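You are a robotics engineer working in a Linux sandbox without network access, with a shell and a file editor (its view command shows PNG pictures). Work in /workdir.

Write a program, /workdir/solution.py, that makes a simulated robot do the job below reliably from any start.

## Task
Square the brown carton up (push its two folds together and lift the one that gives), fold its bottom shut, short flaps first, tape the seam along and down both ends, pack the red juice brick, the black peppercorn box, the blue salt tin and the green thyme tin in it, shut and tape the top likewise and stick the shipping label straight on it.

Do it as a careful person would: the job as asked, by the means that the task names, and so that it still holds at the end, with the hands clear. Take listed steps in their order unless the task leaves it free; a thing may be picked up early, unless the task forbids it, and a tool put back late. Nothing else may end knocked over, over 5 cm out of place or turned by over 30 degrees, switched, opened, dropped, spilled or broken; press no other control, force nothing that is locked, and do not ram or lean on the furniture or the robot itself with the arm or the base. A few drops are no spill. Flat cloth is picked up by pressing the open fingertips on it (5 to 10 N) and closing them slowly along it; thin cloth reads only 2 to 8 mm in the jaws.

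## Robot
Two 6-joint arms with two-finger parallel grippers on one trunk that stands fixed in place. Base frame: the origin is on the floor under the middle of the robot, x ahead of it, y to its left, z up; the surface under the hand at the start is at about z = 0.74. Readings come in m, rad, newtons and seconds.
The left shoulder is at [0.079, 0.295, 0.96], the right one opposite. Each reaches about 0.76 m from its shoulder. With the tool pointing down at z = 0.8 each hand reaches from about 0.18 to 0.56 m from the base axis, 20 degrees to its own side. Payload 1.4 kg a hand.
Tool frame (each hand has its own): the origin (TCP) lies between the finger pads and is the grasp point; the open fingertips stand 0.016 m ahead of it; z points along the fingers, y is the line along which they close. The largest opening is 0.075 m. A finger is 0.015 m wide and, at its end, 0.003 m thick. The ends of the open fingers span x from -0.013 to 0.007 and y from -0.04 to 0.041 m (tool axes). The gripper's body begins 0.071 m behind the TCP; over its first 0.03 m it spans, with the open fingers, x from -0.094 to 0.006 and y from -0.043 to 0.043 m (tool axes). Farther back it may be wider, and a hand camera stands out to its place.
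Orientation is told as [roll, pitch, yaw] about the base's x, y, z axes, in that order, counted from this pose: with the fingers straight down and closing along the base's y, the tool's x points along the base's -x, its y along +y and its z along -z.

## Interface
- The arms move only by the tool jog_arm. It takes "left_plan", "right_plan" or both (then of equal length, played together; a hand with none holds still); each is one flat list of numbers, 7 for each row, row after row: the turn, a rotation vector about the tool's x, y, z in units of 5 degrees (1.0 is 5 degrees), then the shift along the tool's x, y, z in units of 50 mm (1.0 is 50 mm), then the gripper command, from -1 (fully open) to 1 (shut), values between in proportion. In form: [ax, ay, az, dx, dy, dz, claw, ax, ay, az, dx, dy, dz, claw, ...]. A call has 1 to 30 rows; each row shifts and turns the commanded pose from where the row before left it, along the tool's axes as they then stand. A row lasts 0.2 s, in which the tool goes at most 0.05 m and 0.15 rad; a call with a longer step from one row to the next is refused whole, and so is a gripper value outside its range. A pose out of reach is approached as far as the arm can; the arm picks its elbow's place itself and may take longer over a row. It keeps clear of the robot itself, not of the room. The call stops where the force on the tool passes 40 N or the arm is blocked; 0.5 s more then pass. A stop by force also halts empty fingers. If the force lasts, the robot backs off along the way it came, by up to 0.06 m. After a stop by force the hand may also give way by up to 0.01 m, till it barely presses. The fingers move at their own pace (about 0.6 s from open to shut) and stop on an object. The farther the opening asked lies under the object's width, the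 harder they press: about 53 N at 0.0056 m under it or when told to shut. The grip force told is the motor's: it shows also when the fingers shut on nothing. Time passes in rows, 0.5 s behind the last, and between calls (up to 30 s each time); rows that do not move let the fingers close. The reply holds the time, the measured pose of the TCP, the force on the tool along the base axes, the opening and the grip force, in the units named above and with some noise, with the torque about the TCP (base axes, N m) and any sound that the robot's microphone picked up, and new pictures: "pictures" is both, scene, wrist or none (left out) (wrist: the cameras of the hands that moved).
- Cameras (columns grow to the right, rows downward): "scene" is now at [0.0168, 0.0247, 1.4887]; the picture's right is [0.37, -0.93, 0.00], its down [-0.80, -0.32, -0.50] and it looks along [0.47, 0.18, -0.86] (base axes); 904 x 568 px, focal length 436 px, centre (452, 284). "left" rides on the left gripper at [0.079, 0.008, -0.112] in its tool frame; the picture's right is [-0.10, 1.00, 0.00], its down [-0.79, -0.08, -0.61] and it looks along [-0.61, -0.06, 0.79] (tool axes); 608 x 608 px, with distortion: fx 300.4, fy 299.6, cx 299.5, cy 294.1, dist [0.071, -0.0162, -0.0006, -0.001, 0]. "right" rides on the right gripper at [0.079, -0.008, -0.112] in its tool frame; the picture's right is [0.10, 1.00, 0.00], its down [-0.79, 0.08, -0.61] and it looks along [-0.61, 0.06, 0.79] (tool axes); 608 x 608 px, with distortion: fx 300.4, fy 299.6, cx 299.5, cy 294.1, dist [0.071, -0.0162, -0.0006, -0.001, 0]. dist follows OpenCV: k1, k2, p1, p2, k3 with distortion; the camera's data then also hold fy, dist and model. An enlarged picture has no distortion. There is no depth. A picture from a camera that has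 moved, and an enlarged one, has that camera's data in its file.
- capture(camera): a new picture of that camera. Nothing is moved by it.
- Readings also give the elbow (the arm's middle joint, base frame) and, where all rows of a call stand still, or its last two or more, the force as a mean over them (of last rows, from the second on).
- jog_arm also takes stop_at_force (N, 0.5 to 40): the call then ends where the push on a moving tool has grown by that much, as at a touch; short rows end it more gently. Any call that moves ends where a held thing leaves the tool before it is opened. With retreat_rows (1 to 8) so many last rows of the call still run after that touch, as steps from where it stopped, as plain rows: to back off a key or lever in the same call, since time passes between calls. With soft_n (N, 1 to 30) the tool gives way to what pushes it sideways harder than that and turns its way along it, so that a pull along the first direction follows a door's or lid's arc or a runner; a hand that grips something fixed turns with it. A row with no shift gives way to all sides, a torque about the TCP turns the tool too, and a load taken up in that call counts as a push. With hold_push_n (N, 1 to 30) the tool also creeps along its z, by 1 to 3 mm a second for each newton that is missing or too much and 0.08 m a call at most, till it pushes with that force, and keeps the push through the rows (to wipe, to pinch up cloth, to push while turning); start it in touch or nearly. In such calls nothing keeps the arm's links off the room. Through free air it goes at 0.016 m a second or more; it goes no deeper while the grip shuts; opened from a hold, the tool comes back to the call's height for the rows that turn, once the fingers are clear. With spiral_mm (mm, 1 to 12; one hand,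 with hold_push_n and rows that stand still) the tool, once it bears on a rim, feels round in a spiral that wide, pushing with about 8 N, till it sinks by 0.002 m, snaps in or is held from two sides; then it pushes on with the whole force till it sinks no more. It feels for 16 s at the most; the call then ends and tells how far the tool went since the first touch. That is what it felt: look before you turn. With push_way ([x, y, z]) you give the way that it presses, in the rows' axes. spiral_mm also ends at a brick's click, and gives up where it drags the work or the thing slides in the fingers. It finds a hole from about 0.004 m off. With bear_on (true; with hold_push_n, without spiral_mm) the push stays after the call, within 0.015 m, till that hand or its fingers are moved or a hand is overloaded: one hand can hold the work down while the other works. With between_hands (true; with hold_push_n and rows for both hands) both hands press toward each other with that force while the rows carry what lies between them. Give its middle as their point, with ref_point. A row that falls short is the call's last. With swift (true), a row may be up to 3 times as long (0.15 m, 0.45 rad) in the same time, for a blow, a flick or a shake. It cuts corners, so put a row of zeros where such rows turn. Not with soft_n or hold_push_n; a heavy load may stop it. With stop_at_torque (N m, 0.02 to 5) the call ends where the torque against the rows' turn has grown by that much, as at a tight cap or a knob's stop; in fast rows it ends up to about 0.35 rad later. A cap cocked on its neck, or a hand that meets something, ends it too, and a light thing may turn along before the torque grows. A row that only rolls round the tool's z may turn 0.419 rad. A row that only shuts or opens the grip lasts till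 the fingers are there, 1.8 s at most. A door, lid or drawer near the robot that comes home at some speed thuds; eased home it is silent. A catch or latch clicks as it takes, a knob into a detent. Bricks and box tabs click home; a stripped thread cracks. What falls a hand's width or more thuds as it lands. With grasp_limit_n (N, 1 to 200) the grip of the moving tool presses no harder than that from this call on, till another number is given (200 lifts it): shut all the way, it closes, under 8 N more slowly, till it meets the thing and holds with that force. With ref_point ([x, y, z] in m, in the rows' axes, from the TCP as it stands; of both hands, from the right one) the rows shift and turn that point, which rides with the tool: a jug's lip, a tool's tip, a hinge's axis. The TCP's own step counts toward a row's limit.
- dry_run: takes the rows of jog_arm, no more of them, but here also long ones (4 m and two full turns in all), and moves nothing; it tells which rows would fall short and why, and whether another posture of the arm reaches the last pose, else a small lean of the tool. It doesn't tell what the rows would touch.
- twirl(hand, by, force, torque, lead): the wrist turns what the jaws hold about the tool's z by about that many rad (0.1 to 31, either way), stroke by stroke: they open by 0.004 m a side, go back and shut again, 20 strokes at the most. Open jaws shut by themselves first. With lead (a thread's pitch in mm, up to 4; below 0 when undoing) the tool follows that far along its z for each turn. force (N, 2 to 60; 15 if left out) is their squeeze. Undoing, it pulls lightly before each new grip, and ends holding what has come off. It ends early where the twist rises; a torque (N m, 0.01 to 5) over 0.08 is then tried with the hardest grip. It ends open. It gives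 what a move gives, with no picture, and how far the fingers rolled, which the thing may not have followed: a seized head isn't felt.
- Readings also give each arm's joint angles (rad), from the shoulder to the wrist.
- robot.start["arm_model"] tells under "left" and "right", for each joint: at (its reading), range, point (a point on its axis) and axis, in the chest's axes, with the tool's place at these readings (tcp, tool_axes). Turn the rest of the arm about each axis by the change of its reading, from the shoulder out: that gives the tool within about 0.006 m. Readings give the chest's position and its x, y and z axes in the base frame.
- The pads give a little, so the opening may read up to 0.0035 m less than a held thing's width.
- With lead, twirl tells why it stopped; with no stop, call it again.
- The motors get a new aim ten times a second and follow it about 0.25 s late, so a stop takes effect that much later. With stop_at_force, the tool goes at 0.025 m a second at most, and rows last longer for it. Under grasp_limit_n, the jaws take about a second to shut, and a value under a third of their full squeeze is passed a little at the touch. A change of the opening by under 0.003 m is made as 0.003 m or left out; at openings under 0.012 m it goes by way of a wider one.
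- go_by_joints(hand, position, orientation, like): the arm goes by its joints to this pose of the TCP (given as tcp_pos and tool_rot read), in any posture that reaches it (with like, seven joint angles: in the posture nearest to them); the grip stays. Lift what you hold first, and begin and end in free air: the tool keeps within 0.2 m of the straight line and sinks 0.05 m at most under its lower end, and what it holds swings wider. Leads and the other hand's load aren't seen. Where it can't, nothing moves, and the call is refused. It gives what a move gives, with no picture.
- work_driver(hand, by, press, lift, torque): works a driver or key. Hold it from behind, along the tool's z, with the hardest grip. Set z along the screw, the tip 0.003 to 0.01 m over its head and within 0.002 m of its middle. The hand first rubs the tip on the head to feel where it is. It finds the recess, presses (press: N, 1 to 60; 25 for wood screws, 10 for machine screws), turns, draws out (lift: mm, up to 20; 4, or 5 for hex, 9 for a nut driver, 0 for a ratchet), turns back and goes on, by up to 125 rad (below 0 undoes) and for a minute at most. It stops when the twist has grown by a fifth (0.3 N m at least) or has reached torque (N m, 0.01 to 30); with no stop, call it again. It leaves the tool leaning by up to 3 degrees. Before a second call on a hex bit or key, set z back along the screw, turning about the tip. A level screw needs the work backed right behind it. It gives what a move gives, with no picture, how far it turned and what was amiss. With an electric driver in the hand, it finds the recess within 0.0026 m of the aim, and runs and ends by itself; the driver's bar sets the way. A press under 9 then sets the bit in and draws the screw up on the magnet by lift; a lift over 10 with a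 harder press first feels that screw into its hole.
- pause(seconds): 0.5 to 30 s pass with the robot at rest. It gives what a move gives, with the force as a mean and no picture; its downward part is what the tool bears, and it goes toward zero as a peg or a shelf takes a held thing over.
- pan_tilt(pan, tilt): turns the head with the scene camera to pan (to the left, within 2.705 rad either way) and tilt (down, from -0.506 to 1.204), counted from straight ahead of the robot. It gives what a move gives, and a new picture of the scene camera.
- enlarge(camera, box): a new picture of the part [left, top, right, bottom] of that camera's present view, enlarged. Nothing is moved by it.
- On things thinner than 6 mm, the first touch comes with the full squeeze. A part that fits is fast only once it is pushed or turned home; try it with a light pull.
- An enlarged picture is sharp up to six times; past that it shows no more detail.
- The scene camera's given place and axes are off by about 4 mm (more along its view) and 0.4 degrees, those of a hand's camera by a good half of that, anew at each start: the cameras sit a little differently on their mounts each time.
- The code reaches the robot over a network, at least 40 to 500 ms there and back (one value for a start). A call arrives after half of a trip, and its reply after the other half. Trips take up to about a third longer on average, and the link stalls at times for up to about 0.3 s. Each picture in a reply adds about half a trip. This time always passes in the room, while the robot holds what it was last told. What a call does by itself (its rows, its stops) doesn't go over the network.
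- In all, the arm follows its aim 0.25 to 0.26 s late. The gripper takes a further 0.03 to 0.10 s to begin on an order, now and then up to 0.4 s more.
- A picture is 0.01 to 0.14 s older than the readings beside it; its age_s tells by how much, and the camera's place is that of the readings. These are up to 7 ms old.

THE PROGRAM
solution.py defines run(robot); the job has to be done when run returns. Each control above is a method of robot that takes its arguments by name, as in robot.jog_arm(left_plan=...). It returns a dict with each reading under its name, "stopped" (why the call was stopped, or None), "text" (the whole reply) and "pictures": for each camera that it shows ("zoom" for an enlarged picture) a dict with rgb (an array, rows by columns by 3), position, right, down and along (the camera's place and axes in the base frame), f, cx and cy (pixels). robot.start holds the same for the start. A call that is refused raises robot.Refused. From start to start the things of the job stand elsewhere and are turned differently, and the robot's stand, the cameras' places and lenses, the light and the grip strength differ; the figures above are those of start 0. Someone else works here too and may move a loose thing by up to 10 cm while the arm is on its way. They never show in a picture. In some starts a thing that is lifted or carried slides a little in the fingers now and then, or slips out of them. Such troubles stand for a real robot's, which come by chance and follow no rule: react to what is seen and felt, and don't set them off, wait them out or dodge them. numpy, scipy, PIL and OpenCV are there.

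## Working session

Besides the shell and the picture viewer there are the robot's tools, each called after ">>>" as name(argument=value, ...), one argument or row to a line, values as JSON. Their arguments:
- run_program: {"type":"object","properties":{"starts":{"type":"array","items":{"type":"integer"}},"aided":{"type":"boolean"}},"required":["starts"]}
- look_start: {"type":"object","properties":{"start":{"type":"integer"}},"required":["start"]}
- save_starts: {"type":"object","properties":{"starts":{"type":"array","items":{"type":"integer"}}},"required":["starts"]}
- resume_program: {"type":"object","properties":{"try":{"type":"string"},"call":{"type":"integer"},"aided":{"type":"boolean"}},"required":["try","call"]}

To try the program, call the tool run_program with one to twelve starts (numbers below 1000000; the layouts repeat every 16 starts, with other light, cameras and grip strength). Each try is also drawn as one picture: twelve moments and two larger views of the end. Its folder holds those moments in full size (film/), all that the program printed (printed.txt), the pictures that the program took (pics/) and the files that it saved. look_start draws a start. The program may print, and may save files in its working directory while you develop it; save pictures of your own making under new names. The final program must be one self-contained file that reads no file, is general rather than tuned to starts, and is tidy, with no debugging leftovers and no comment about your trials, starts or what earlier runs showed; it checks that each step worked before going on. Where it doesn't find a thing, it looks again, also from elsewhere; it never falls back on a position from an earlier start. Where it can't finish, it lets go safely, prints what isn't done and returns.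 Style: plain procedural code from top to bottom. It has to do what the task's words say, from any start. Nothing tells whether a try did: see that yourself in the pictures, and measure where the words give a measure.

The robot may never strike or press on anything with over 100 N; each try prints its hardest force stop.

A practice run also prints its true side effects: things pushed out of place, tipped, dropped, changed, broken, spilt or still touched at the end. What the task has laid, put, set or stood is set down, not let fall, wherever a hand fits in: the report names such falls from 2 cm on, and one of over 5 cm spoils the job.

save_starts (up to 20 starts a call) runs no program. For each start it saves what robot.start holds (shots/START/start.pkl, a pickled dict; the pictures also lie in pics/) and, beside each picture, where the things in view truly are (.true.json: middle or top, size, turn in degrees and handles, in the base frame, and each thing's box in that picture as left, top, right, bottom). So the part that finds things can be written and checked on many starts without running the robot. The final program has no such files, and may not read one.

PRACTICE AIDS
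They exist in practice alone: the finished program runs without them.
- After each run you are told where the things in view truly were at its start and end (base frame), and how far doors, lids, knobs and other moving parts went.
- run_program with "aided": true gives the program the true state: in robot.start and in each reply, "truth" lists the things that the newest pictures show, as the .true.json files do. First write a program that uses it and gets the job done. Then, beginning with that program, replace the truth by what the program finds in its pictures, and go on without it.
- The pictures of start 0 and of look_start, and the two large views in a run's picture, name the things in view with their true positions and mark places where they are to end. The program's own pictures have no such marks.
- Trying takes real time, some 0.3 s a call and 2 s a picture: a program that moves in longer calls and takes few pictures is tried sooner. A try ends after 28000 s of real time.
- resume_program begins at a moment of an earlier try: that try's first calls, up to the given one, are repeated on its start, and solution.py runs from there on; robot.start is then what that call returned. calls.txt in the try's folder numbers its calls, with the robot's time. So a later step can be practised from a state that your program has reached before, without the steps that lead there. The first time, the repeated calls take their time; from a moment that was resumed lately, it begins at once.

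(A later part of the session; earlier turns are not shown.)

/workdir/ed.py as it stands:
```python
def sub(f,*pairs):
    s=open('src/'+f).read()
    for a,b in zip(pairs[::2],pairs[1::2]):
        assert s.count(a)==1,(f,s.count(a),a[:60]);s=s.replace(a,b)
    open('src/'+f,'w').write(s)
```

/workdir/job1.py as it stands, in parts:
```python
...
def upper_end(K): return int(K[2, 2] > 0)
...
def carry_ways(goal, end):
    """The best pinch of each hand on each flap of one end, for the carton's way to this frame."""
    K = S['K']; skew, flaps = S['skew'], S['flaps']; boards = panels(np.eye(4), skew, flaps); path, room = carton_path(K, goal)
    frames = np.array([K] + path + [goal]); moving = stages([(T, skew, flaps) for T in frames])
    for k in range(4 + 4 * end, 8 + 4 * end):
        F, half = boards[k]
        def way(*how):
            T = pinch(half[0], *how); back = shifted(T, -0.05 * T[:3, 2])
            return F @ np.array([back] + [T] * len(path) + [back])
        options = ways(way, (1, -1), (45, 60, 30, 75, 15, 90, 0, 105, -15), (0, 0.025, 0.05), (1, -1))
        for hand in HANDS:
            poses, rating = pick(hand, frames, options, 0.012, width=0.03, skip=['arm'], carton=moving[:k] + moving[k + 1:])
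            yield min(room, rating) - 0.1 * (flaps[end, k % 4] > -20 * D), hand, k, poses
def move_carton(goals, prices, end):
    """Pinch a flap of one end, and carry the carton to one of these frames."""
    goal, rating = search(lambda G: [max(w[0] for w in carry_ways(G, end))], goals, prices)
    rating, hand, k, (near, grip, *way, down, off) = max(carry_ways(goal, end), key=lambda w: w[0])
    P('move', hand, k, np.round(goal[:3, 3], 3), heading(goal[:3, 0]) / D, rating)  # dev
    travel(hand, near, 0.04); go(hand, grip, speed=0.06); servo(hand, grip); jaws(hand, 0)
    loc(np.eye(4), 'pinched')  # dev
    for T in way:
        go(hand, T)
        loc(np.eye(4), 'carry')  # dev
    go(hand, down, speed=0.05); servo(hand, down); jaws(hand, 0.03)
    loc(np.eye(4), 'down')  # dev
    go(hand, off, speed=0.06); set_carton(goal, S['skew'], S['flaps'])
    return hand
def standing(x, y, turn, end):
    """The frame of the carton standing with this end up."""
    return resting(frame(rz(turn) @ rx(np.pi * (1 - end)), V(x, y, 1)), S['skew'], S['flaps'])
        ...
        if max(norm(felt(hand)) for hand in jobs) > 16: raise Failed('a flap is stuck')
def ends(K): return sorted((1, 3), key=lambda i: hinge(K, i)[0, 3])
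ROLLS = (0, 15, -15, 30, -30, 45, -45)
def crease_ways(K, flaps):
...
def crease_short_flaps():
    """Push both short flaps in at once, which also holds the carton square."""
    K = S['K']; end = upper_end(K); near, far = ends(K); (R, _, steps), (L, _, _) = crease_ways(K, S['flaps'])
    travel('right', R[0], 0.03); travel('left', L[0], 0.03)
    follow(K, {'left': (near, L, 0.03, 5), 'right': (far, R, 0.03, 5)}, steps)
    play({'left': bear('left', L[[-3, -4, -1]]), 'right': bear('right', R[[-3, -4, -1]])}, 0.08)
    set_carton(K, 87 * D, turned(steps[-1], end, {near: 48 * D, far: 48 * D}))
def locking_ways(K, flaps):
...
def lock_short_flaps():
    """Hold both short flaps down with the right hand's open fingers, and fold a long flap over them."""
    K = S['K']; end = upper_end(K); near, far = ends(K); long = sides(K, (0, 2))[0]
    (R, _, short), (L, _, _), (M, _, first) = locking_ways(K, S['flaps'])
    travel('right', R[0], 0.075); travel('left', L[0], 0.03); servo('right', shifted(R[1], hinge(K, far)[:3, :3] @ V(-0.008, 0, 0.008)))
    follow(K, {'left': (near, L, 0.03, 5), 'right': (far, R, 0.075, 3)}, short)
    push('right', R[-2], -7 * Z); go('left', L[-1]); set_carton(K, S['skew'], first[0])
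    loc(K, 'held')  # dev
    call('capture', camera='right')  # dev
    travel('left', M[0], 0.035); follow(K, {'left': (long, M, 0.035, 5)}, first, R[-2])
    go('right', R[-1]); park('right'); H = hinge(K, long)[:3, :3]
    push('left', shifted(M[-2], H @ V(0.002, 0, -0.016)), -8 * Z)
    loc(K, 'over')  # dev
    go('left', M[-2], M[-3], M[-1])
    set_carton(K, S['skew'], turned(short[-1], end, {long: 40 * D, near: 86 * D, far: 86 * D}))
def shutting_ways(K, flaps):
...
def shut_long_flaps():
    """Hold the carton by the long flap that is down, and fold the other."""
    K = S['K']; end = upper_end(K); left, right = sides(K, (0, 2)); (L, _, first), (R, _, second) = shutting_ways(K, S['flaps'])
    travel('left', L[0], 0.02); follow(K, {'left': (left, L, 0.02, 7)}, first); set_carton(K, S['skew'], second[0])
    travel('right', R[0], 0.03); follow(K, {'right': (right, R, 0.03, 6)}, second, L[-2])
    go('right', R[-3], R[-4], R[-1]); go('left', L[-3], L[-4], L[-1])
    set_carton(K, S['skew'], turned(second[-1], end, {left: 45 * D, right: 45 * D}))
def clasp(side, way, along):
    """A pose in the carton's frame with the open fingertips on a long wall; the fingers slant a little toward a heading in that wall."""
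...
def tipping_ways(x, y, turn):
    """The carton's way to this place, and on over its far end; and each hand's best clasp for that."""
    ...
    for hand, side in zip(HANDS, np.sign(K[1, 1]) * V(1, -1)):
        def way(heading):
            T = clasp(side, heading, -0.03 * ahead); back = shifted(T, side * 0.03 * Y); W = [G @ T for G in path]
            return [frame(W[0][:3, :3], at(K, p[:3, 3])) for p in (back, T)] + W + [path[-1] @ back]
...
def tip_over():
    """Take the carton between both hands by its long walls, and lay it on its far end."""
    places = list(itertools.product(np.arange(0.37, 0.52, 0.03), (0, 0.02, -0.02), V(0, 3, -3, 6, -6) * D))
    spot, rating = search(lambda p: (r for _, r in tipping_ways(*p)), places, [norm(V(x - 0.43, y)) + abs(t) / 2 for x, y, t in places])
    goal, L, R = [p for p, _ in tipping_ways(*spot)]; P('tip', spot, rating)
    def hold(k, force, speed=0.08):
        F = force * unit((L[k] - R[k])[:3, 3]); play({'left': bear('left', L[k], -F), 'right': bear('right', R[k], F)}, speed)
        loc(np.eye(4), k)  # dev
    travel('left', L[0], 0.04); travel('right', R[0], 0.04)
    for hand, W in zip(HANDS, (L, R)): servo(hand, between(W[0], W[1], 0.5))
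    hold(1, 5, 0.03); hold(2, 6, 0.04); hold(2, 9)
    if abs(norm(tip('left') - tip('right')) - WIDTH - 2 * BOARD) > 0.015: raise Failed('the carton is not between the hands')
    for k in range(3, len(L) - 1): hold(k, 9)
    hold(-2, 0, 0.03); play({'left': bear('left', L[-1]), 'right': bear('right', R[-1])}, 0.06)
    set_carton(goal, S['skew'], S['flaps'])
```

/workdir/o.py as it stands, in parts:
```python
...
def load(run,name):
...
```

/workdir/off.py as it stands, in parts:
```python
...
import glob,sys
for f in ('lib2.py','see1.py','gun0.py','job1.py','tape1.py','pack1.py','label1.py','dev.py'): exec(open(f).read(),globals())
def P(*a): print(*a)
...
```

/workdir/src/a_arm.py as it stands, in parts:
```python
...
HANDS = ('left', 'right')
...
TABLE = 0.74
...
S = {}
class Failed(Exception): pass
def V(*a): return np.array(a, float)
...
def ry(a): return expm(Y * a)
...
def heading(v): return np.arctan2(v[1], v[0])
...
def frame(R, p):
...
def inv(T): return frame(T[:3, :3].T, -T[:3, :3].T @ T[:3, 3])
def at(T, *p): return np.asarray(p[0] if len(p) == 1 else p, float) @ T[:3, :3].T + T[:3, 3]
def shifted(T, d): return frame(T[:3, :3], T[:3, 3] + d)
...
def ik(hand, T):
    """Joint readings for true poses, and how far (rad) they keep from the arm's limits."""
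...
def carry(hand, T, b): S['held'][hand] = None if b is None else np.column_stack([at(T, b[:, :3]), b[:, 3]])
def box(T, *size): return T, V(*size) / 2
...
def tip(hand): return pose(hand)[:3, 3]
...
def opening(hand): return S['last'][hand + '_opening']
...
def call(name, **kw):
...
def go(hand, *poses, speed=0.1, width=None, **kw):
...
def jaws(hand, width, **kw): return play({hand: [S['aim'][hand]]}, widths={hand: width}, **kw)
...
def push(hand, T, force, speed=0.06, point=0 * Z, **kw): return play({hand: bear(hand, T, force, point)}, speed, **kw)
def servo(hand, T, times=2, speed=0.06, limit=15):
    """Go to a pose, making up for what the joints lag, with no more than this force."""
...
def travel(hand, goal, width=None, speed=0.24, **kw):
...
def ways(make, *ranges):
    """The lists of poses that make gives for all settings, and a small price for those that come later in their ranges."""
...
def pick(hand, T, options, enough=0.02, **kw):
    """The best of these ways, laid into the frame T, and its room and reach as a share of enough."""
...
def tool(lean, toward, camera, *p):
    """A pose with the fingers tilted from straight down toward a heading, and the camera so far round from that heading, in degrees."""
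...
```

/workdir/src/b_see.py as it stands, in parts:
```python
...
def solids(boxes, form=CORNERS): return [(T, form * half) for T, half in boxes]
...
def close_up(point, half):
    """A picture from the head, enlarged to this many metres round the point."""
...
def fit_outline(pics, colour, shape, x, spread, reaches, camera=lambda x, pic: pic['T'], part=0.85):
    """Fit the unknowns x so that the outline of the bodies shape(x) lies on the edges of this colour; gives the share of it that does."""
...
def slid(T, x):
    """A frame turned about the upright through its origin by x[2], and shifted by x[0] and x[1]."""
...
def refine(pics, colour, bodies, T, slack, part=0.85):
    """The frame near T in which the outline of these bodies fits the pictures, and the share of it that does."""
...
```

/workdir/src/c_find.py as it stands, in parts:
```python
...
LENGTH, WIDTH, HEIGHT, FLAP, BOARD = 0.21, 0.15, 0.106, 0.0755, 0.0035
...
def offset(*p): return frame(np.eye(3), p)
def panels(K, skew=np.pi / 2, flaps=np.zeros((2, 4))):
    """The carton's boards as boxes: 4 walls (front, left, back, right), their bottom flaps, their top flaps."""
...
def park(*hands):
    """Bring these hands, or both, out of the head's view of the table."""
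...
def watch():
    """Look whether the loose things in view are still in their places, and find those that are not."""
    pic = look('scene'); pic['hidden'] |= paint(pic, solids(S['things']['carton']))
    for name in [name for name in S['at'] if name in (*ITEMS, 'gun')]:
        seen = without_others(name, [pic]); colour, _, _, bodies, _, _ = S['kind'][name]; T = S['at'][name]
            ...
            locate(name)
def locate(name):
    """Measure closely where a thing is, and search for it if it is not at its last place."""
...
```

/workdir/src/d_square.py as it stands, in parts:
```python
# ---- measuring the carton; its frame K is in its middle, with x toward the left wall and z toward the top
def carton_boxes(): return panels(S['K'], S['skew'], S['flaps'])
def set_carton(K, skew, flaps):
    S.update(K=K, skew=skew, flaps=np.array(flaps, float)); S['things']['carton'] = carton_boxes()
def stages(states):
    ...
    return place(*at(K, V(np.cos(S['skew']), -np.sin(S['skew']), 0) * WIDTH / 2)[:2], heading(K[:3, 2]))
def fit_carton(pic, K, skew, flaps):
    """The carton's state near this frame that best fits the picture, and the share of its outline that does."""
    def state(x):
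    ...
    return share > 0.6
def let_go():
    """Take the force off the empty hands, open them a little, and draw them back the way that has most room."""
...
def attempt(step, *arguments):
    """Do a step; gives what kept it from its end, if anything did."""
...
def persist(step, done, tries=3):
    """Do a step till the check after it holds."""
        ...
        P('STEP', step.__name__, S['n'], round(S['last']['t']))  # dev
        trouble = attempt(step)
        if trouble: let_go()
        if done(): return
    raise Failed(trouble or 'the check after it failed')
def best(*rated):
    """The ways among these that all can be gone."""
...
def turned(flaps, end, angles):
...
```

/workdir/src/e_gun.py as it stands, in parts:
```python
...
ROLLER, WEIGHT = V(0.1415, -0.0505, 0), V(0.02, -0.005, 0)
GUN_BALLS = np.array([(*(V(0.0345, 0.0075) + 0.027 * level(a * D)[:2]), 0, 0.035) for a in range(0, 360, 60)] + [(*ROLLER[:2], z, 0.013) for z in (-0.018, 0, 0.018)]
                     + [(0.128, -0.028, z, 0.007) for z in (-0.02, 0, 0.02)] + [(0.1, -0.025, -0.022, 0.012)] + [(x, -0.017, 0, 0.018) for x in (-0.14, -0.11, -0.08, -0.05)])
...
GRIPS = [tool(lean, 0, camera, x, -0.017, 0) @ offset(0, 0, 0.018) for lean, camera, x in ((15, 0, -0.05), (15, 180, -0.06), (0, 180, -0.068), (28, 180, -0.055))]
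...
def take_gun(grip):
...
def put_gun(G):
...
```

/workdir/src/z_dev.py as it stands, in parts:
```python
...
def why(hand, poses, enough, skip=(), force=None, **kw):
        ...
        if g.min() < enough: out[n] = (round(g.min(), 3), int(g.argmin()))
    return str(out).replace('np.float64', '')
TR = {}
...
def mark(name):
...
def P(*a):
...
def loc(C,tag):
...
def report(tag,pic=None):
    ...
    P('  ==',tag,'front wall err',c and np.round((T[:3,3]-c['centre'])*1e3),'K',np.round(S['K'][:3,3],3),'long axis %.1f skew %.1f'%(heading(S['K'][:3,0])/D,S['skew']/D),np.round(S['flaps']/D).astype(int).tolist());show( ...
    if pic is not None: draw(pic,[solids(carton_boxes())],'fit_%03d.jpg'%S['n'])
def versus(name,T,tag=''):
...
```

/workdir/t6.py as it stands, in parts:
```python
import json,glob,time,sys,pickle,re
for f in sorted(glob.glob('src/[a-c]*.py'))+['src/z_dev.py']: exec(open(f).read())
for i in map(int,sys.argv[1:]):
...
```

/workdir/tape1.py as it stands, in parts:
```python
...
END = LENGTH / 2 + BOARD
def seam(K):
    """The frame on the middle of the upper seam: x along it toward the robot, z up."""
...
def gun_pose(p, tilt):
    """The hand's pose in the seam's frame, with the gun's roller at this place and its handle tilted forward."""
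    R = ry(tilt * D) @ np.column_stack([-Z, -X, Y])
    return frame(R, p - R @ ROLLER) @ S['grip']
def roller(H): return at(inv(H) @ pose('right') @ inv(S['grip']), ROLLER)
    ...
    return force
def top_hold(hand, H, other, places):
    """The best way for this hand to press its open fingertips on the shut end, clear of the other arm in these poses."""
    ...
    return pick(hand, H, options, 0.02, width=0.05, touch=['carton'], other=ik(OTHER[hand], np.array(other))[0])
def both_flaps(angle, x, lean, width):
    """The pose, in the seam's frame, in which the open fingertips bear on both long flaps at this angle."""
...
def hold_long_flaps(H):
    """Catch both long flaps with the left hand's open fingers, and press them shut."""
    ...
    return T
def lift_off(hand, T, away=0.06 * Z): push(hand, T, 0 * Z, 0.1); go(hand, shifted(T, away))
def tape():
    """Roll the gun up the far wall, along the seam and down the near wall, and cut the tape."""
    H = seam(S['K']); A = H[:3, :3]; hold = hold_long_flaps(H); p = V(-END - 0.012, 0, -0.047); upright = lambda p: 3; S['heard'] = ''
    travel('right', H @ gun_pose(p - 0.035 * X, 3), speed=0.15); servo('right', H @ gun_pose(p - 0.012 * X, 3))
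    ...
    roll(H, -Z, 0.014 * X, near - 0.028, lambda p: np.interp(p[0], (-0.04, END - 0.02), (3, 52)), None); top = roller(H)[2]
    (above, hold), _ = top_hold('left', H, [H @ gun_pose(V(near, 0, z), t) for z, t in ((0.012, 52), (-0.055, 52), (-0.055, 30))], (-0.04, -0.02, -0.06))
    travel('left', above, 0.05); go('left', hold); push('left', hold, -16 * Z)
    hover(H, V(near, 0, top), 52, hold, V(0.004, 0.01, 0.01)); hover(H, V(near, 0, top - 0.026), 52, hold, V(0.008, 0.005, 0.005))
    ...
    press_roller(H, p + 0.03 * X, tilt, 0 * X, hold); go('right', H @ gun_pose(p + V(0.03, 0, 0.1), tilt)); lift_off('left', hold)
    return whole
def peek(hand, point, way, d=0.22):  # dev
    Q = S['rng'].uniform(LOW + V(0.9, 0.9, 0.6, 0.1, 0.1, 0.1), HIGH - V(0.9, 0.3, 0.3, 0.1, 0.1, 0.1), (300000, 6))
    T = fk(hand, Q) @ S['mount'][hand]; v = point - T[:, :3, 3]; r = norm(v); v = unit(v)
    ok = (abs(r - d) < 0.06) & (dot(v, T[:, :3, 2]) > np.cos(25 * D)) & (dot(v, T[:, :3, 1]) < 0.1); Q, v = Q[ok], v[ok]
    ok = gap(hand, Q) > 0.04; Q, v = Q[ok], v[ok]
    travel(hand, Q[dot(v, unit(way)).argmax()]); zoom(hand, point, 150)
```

```bash
cd /workdir && python - <<'E'
from ed import sub
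s=open('src/d_square.py').read()
a=s.index('def fit_carton');b=s.index('def let_go')
s=s[:a]+'''def fit_carton(pic, K, skew, flaps, give_skew, give_flaps):
    """The carton's state near this one that best fits the picture, and the share of its outline that does."""
    def state(x):
        a, T = skew + x[3], slid(K, x)
        if abs(K[2, 1]) > 0.7: T[2, 3] = TABLE + BOARD + np.sin(a) * WIDTH / 2
        return T, a, flaps + x[4:].reshape(2, 4)
    spread = np.r_[0.02, 0.02, 10 * D, give_skew * D, np.broadcast_to(give_flaps, (2, 4)).ravel() * D]
    fits = [fit_outline([pic], 'brown', lambda x: solids(panels(*state(x))), V(0, 0, 0, s * give_skew * D, *[0] * 8), spread, (48, 32, 16, 8, 5), part=0.6) for s in (0, -1, 1)[:1 + 2 * (give_skew > 2)]]
    x, share = max(fits, key=lambda f: f[1])
    return state(x), share
def measure(skew=1, flaps=1, hands=HANDS):
    """Look at the carton, and fit its place, its skew and its flaps, these within about so many degrees of what is expected or of what was before the last step."""
    park(*hands); guesses = [carton_state()] + S.pop('before', []); pic = close_up(S['K'][:3, 3], 0.22)
    fits = [fit_carton(pic, *guess, skew, flaps) for guess in guesses]; state, share = fits[np.argmax([f[1] - 0.04 * k for k, f in enumerate(fits)])]
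    P('  shares', np.round([f[1] for f in fits], 2))  # dev
    for K, *shape in guesses:
        if share > 0.7: break
        wide = close_up(K[:3, 3], 0.4); bodies = solids(panels(np.eye(4), *shape))
        K = max((refine([wide], 'brown', bodies, slid(K, x), 0.035) for x in itertools.product(V(0, -0.07, 0.07), V(0, -0.07, 0.07), V(0, -25, 25) * D)), key=lambda f: f[1])[0]
        pic = close_up(K[:3, 3], 0.22); state, share = max((state, share), fit_carton(pic, K, *shape, skew, flaps), key=lambda f: f[1])
    if share > 0.45: set_carton(*state)
    report('measured %.2f' % share, pic)  # dev
    if hands == HANDS: watch()
    return share > 0.6
'''+s[b:]
s=s.replace("def carton_boxes(): return panels(S['K'], S['skew'], S['flaps'])","def carton_state(): return S['K'], S['skew'], S['flaps']").replace("S['things']['carton'] = carton_boxes()","S['things']['carton'] = panels(*carton_state())")
s=s.replace("        trouble = attempt(step)\n","        before = carton_state(); trouble = attempt(step); S['before'] = [before]\n").replace("        if done(): return\n","        good = done(); S.pop('before', None)\n        if good: return\n")
open('src/d_square.py','w').write(s)
sub('z_dev.py',"solids(carton_boxes())","solids(S['things']['carton'])")
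j=open('job1.py').read()
def part(a,b,t=j): return t[t.index('def '+a):t.index('def '+b)] if b else t[t.index('def '+a):]
open('src/f_fold.py','w').write('# ---- carrying the carton by a flap\n'+part('pinch','move_carton')+'''def move_carton(goal, end):
    """Pinch a flap of one end, and carry the carton to this frame."""
    (near, grip, *way, down, off), _, hand = best(max(carry_ways(goal, end), key=lambda w: w[1]))[0]
    P('  move', hand, np.round(goal[:3, 3], 3), round(heading(goal[:3, 0]) / D), round(_, 2))  # dev
    travel(hand, near, 0.045); go(hand, grip, speed=0.06); servo(hand, grip, limit=4); jaws(hand, 0)
    if opening(hand) < 0.001: raise Failed('the flap is not in the hand')
    go(hand, *way); go(hand, down, speed=0.05); servo(hand, down, limit=5); jaws(hand, 0.03)
    loc(np.eye(4), 'down')  # dev
    set_carton(goal, S['skew'], S['flaps']); go(hand, off, speed=0.06)
'''+part('standing','hinge')+'# ---- folding the flaps of the upper end\n'+part('hinge','turned')+part('sweep','clasp')+'# ---- turning the carton over\n'+part('clasp',None))
sub('f_fold.py',"yield min(room, rating) - 0.1 * (flaps[end, k % 4] > -20 * D), hand, k, poses","yield poses, min(room, rating) - 0.1 * (flaps[end, k % 4] > -20 * D), hand",
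"= crease_ways(K, S['flaps'])","= best(*crease_ways(K, S['flaps']))","= locking_ways(K, S['flaps'])","= best(*locking_ways(K, S['flaps']))","= shutting_ways(K, S['flaps'])","= best(*shutting_ways(K, S['flaps']))",
"    call('capture', camera='right')  # dev\n","","goal, L, R = [p for p, _ in tipping_ways(*spot)]; P('tip', spot, rating)","(goal, _), (L, _), (R, _) = best(*tipping_ways(*spot))\n    P('  tip', spot, rating)  # dev",
"    def way(heading):\n            T = clasp(side, heading,","    def way(toward):\n            T = clasp(side, toward,")
t=open('tape1.py').read();t=t[:t.index('def peek')]
open('src/g_tape.py','w').write(t)
sub('g_tape.py',"    R = ry(tilt * D) @ np.column_stack([-Z, -X, Y])\n    return frame(R, p - R @ ROLLER) @ S['grip']","    R = ry(tilt * D) @ np.column_stack([-Z, -X, Y])\n    return frame(R, p - R @ ROLLER) @ (S['grip'] if S['held']['right'] is not None else GRIPS[0])",
t[t.index('def top_hold'):t.index('def both_flaps')],'''def taping_ways(K, flaps):
    """The right hand's way with the gun, and the left hand's holds on the near end and on the far end of the seam."""
    H = seam(K); carton = panels(K, S['skew'], turned(flaps, upper_end(K), dict.fromkeys(range(4), 90 * D))); held = S['held']['right']; r = END + 0.012
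    way = [gun_pose(V(x, 0, z), tilt) for x, z, tilt in ((-r - 0.035, -0.047, 3), (-r, 0.022, 3), (0.06 - r, 0.012, 3), (0, 0.012, 20), (r, 0.012, 52), (r, -0.055, 52), (r, -0.055, 25), (r + 0.03, 0.045, 25))]
    if held is None: carry('right', inv(GRIPS[0]), GUN_BALLS)
    rated = [pick('right', H, ways(lambda: way), 0.012, width=0.022, skip=['carton', 'arm'])]; Q = ik('right', H @ np.array(way))[0]
    for other, places, sides, towards in ((Q[:3], (0.07, 0.08, 0.06), [0], [180]), (Q[4:7], (-0.04, -0.02, -0.06), (0, 0.02, -0.02), range(90, 271, 30))):
        options = ways(lambda x, y, lean, toward, camera: [tool(lean, toward, camera, x, y, z) for z in (0.07, 0)], places, sides, (20, 15, 8), towards, (180, 0))
        rated.append(pick('left', H, options, 0.015, width=0.06, touch=['carton'], other=other, carton=carton))
    S['held']['right'] = held
    return rated
''',t[t.index('def both_flaps'):t.index('def lift_off')],'''def hold_long_flaps(H, hold):
    """Catch both long flaps with the left hand's open fingers, and press them shut."""
    K = S['K']; end = upper_end(K); first = np.clip(S['flaps'][end, [0, 2]].min(), 35 * D, 70 * D)
    on_both = lambda angle, width, more=0: shifted(hold, ((WIDTH - width) / 2 / np.tan(angle) + more) * Z)
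    travel('left', on_both(first, 0.075, 0.035), 0.075); servo('left', on_both(first, 0.075, 0.022))
    for a, width, force in ((first, 0.075, 2), ((first + 70 * D) / 2, 0.064, 6), (72 * D, 0.05, 10), (90 * D, 0.044, 16)):
        push('left', on_both(a, width), -force * Z, widths={'left': width})
        loc(H, round(a / D))  # dev
    if at(inv(H), tip('left'))[2] > 0.008: raise Failed('the long flaps do not shut')
    set_carton(K, S['skew'], turned(S['flaps'], end, dict.fromkeys(range(4), 90 * D)))
''',"H = seam(S['K']); A = H[:3, :3]; hold = hold_long_flaps(H); p =","H = seam(S['K']); A = H[:3, :3]; _, ((_, hold), _), ((above, far_hold), _) = best(*taping_ways(S['K'], S['flaps']))\n    hold_long_flaps(H, hold); p =",
"    (above, hold), _ = top_hold('left', H, [H @ gun_pose(V(near, 0, z), t) for z, t in ((0.012, 52), (-0.055, 52), (-0.055, 30))], (-0.04, -0.02, -0.06))\n    travel('left', above, 0.05);","    hold = far_hold; travel('left', above, 0.05);",
"    return whole\n","""    return whole
def tape_seam():
    \"\"\"Take the gun from its place, tape the upper seam, and put the gun back.\"\"\"
    spot = S['at']['gun']; end = upper_end(S['K'])
    def run_tape():
        S['taped'] = False
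        if S['held']['right'] is None: locate('gun'); take_gun(GRIPS[0])
        S['taped'] = tape()
    def holds():
        park('left')
        if S['held']['right'] is not None: put_gun(spot)
        return measure(1, long_flaps(end, 8)) and S['taped'] and S['flaps'][end, [0, 2]].min() > 78 * D
    persist(run_tape, holds)
""")
sub('f_fold.py',"def ends(K):","""def some_flaps(end, which, degrees): return turned(np.ones((2, 4)), end, dict.fromkeys(which, degrees))
def long_flaps(end, degrees): return some_flaps(end, (0, 2), degrees)
def ends(K):""","# ---- turning the carton over","""def shut_end():
    \"\"\"Fold the upper end shut, short flaps first.\"\"\"
    end = upper_end(S['K']); left = sides(S['K'], (0, 2))[0]
    persist(crease_short_flaps, lambda: measure(2, some_flaps(end, (1, 3), 12)) and S['flaps'][end, [1, 3]].min() > 25 * D)
    mark('creased%d' % end)  # dev
    persist(lock_short_flaps, lambda: measure(1, some_flaps(end, [left], 10)) and S['flaps'][end, left] > 22 * D)
    mark('locked%d' % end)  # dev
    persist(shut_long_flaps, lambda: measure(1, long_flaps(end, 8)) and S['flaps'][end, [0, 2]].min() > 28 * D)
# ---- turning the carton over""")
E
cat > t2.py <<'E'
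from o import *
load('085_start20','cleared');S['quiet']=True
S['things']={k:S['things'][k] for k in ('plate','mast')};S['things']['table']=[box(offset(0,0,TABLE-0.1),4,4,0.2)];S['skew']=np.pi/2
def rates(x,y,t):
    S['flaps']=f=turned(np.zeros((2,4)),0,{2:-40*D});K=standing(x,y,t*D,0);set_carton(K,np.pi/2,f);g=turned(f,0,{1:48*D,3:48*D});h=turned(f,0,{1:86*D,3:86*D,2:40*D})
    return [min(w[1] for w in W) for W in (crease_ways(K,f),locking_ways(K,g),shutting_ways(K,h),taping_ways(K,h))]
for t in map(int,sys.argv[1:]):
    print('psi',t)
    for x in (0.34,0.38,0.42,0.46,0.5):
        print(x,' '.join(''.join('-' if r<0 else str(min(9,int(r*10))) for r in rates(x,y,t)) for y in np.arange(0.12,-0.25,-0.04)),flush=True)
E
time (python t2.py 135 150 > /tmp/a.txt 2>&1 & python t2.py 165 180; wait; cat /tmp/a.txt)
```

```text
psi 165
0.34 379- 989- 98-- 98-- 986- 986- 983- 983- 889- 78--
0.38 --61 -76- 986- 986- 9869 9834 983- 989- 98-- 78--
0.42 --62 --69 -769 7867 989- 984- 989- 989- 98-- 78--
0.46 --6- --6- --9- -54- -74- -79- 589- 78-- 27-- -7--
0.5 --3- --3- --3- --3- --9- --7- -0-- -0-- ---- ----
psi 180
0.34 -29- -79- 989- 989- 989- 98-- 983- 781- 289- --4-
0.38 --9- -49- -793 98-7 9836 983- 885- 789- 286- 22--
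0.42 --3- --3- --3- -73- -73- -79- 371- 178- -2-- ----
0.46 --3- --3- --3- --3- --3- --1- --9- ---- ---- ----
0.5 --3- --5- --5- --1- --9- --9- ---- ---- ---- ----
psi 135
0.34 979- 9-6- 926- 926- 929- 926- 926- 929- 92-- 9---
0.38 9-6- 976- 9-6- 9-6- 926- 926- 9-9- 9-3- 9--- 9---
0.42 --6- 956- 9-6- 9-6- 9-9- 9-9- 9-1- 9--- 9--- 9---
0.46 --6- --6- 949- 979- 9-9- 9--- 9--- 9--- 9--- 9---
0.5 --9- --9- --3- ---- 8--- 9--- 9--- 9--- 9--- 9---
psi 150
0.34 976- 926- 926- 986- 986- 986- 984- 984- 989- 98--
0.38 1-6- 976- 926- 926- 989- 984- 984- 989- 92-- 92--
0.42 --9- -26- 979- 9263 925- 924- 929- 92-- 92-- 90--
0.46 --4- --4- --4- 1742 929- 929- 92-- 92-- 9--- 9---
0.5 --9- --9- --9- --9- -47- -7-- -7-- 0--- 0--- -7--
real	0m41.698s
user	1m13.488s
sys	0m2.123s
```

```bash
cd /workdir && cat > t3.py <<'E'
from o import *
load('085_start20','cleared');S['quiet']=True
S['things']={k:S['things'][k] for k in ('plate','mast')};S['things']['table']=[box(offset(0,0,TABLE-0.1),4,4,0.2)];S['skew']=np.pi/2
def st(x,y,t):
    S['flaps']=f=turned(np.zeros((2,4)),0,{2:-40*D});K=standing(x,y,t*D,0);set_carton(K,np.pi/2,f);return K,f,turned(f,0,{1:48*D,3:48*D}),turned(f,0,{1:86*D,3:86*D,2:40*D})
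dig=lambda W:''.join('-' if w[1]<0 else str(min(9,int(w[1]*10))) for w in W)
if __name__=='__main__':
  for t in (150,165,180):
    print('psi',t)
    for x in (0.34,0.38,0.42,0.46):
        print(x,' '.join(dig(taping_ways(*st(x,y,t)[::3])) for y in np.arange(0.12,-0.25,-0.04)),flush=True)
  S['quiet']=False
  for p in ((0.42,0.04,165),(0.42,-0.04,165),(0.38,-0.12,165),(0.34,-0.04,165),(0.42,-0.04,180),(0.38,0,150)): print(p);taping_ways(*st(*p)[::3])
E
python t3.py | cut -c1-170
```

```text
psi 150
0.34 -9- -9- -98 -99 -99 -94 -9- -5- --- ---
0.38 39- -9- -95 -97 -95 -9- 09- --- --- ---
0.42 99- 99- 99- 993 99- 99- 94- 4-- --- ---
0.46 99- 99- 99- 992 99- 98- 9-- 9-- 9-- 7--
psi 165
0.34 -99 -99 -99 -99 -99 -98 -72 --- --- ---
0.38 199 -99 -99 -99 999 494 -2- --- --- ---
0.42 295 999 999 997 99- 99- 9-- 0-- --- ---
0.46 -95 -99 -91 09- 29- 0-- --- --- --- ---
psi 180
0.34 -99 -99 -99 -99 -99 -99 -5- --- --- ---
0.38 -99 -99 399 799 699 05- -5- --- --- ---
0.42 -99 -99 -99 -99 -81 --- -1- --- --- ---
0.46 -99 -99 -99 -97 -11 --- --- --- --- ---
(0.42, 0.04, 165)
  chose right [] 0.012 {}
  chose left [0.07, 0, 20, 180, 180] 0.015 {}
  chose left [-0.04, -0.02, 20, 150, 180] 0.0149 {'reach': ((0.15), 0, [-0.6, 0.7, 0.7, 1.3, -0.0, 0.3])}
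(0.42, -0.04, 165)
  chose right [] 0.012 {}
  chose left [0.07, 0, 20, 180, 180] 0.015 {}
  chose left [-0.02, -0.02, 20, 210, 0] -0.0452 {'reach': ((0.01), 0, [-0.9, 0.7, 0.8, 1.4, 0.4, 2.1]), 'arm': ((-0.045), 1)}
(0.38, -0.12, 165)
  chose right [] -1.0162 {}
  chose left [0.08, 0, 20, 180, 180] 0.0031 {'reach': ((0.03), 0, [-1.1, 0.8, 0.5, 1.5, 0.3, -0.7])}
  chose left [-0.02, 0, 20, 90, 0] -1.0114 {'reach': ((-0.11), 0, [-0.8, 1.0, 0.2, 1.6, -0.3, -2.0])}
(0.34, -0.04, 165)
  chose right [] -0.026 {'mast': ((-0.026), 5)}
  chose left [0.07, 0, 20, 180, 180] 0.015 {}
  chose left [-0.04, -0.02, 20, 90, 0] 0.015 {}
(0.42, -0.04, 180)
  chose right [] -1.0249 {'reach': ((-0.25), 1, [0.2, 0.9, 0.2, 1.2, 1.2, -0.9])}
  chose left [0.08, 0, 20, 180, 180] 0.0135 {'reach': ((0.13), 0, [-1.0, 0.6, 0.9, 1.4, 0.3, -0.8])}
  chose left [-0.06, -0.02, 20, 90, 0] 0.0029 {'reach': ((0.03), 0, [-0.5, 0.9, 0.6, 1.5, -0.3, -2.0])}
(0.38, 0, 150)
  chose right [] -0.0127 {'mast': ((-0.013), 5)}
  chose left [0.07, 0, 20, 180, 180] 0.015 {}
  chose left [-0.02, -0.02, 20, 150, 180] 0.012 {'arm': ((0.012), 0)}
```

```bash
cd /workdir && python - <<'E'
from ed import sub
sub('g_tape.py',"(Q[4:7], (-0.04, -0.02, -0.06), (0, 0.02, -0.02), range(90, 271, 30))","(Q[4:7], (-0.04, -0.07, -0.01, 0.02), (0, -0.018, -0.036), range(60, 241, 30))","for z in (0.07, 0)], places, sides, (20, 15, 8), towards, (180, 0))","for z in (rise, 0)], places, sides, (20, 12), towards, (180, 0))",
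"for other, places, sides, towards in ((Q[:3], (0.07","for other, rise, places, sides, towards in ((Q[:3], 0.07, (0.07","(Q[4:7], (-0.04,","(Q[4:7], 0.035, (-0.04,")
E
cat > t4.py <<'E'
from t3 import *
if sys.argv[1]=='a':
  for t in (150,158,166,174):
    print('psi',t)
    for x in (0.37,0.4,0.43,0.46):
        print(x,' '.join(dig(taping_ways(*st(x,y,t)[::3])) for y in np.arange(0.08,-0.19,-0.03)),flush=True)
else:
  for t in (150,158,166,174):
    print('psi',t)
    for x in (0.37,0.4,0.43,0.46):
        print(x,' '.join((lambda K,f,g,h:dig(crease_ways(K,f))+dig(locking_ways(K,g))+dig(shutting_ways(K,h)))(*st(x,y,t)) for y in np.arange(0.05,-0.16,-0.03)),flush=True)
  S['quiet']=False
  for p in ((0.43,0.03,166),(0.43,-0.06,158),(0.4,-0.06,174)): print(p);K,f,g,h=st(*p);list(crease_ways(K,f));list(locking_ways(K,g));list(shutting_ways(K,h))
E
python t4.py a > /tmp/a.txt & python t4.py b | sed 's/np.float64//g; s/np.int64//g' | cut -c1-170; wait; cat /tmp/a.txt
```

```text
psi 150
0.37 9999296 9999296 9999896 9999896 9999899 9999894 9999894 9999899
0.4 9999296 9999296 9999299 9999296 9999894 9999694 9999299 9999299
0.43 4979999 9999296 9999296 9999294 9999294 9999299 9999299 99992-9
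0.46 -9-9994 -979994 5979994 9999299 9999299 9999289 99992-9 99992-9
psi 158
0.37 9999896 9999896 9999896 9999896 9999896 9999899 9999894 9999899
0.4 9989696 9999896 9999896 9999899 9999894 9999894 9999899 9999899
0.43 -979996 3979999 9999899 9999894 9999894 9999899 9999899 99998-9
0.46 -9-9994 -929994 -979994 0979994 9999299 9999299 99992-9 99992-9
psi 166
0.37 9999896 9999896 9999896 9999896 9999896 9999899 9999893 9999899
0.4 -979996 9999896 9999896 9999896 9999899 9999893 9999893 9999899
0.43 -919996 -979996 0979896 9999899 9999894 9999893 9999899 9999839
0.46 -9-9999 -9-9999 -979994 -979994 -979999 -979899 4989859 39898-9
psi 174
0.37 6999899 999989- 9999893 9999893 9999893 9999893 9999893 9999892
0.4 -979996 -979993 9999893 9999893 9999893 9999899 9999893 9999899
0.43 -9-9993 -979993 -979993 -979999 4999893 9999893 9999899 8789849
0.46 -9-9993 -9-9993 -9-9999 -929993 -979993 -979999 -979989 -9599-9
(0.43, 0.03, 166)
  chose right [(0, 0), -45, -0.0, 90] -0.0053 {'reach': ((0.04), 0, [0.4, 0.9, 0.5, 1.1, 0.6, -0.7]), 'carton': ((-0.005), 6)}
  chose left [(40, 40), -15, -0.0, 90] 0.008 {}
  chose right [(0, 0), (-25.0), (0.025), 90] 0.0062 {'reach': ((0.06), 0, [0.6, 0.9, 0.6, 1.4, 0.3, -0.7]), 'carton': ((0.006), 6)}
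  chose left [(45, 45), 0, (0.012), -90] 0.008 {}
  chose left [(55, 55), 15, 0, -90] 0.008 {}
  chose left [(25, 10), 12, 0, -90] 0.008 {}
  chose right [(55, 55), -15, 0.03, -90] 0.005 {'arm': ((0.005), 5)}
(0.43, -0.06, 158)
  chose right [(-15, 0), -30, -0.0, 90] 0.008 {}
  chose left [(40, 40), -15, -0.0, 90] 0.008 {}
  chose right [(0, 0), (-20.0), (0.025), 90] 0.008 {}
  chose left [(45, 45), 0, (0.012), -90] 0.008 {}
  chose left [(55, 55), 15, 0, -90] 0.0065 {'arm': ((0.007), 7)}
  chose left [(25, 10), 24, 0, -90] 0.008 {}
  chose right [(55, 55), 15, -0.03, 90] 0.0033 {'arm': ((0.003), 4)}
(0.4, -0.06, 174)
  chose right [(-15, 0), -30, -0.0, 90] 0.008 {}
  chose left [(40, 40), -15, -0.0, 90] 0.008 {}
  chose right [(0, 0), (-20.0), (0.025), 90] 0.008 {}
  chose left [(45, 45), -15, (0.022), 90] 0.008 {}
  chose left [(55, 55), 15, 0, -90] 0.0065 {'arm': ((0.007), 7)}
  chose left [(25, 10), 12, 0, -90] 0.008 {}
  chose right [(45, 45), -45, 0.03, 90] 0.0029 {'arm': ((0.003), 5)}
psi 150
0.37 -9- -99 -99 -99 -99 -97 -97 196 --- ---
0.4 99- 992 997 699 697 695 790 85- --- ---
0.43 99- 99- 999 994 992 99- 99- 9-- 9-- 0--
0.46 99- 99- 995 994 993 99- 90- 9-- 9-- 9--
psi 158
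0.37 -99 -99 -99 -99 -99 -99 199 -77 --7 ---
0.4 999 599 599 599 599 997 997 --7 --- ---
0.43 998 997 999 997 997 997 951 9-- 5-- ---
0.46 696 995 994 992 99- 98- 9-- 9-- 8-- ---
psi 166
0.37 -99 -99 -99 -99 299 399 -98 --3 --0 ---
0.4 999 999 999 999 999 999 569 --6 --0 ---
0.43 499 999 999 999 999 998 9-7 7-7 --- ---
0.46 -99 -98 -97 -97 -97 -37 --2 --- --- ---
psi 174
0.37 -99 -99 399 399 999 -99 -18 -13 --- ---
0.4 099 699 999 999 999 985 5-2 --- --- ---
0.43 -99 -99 -99 -99 -99 -36 --1 --- --- ---
0.46 -99 -99 -99 -99 -89 --7 --1 --- --- ---
```

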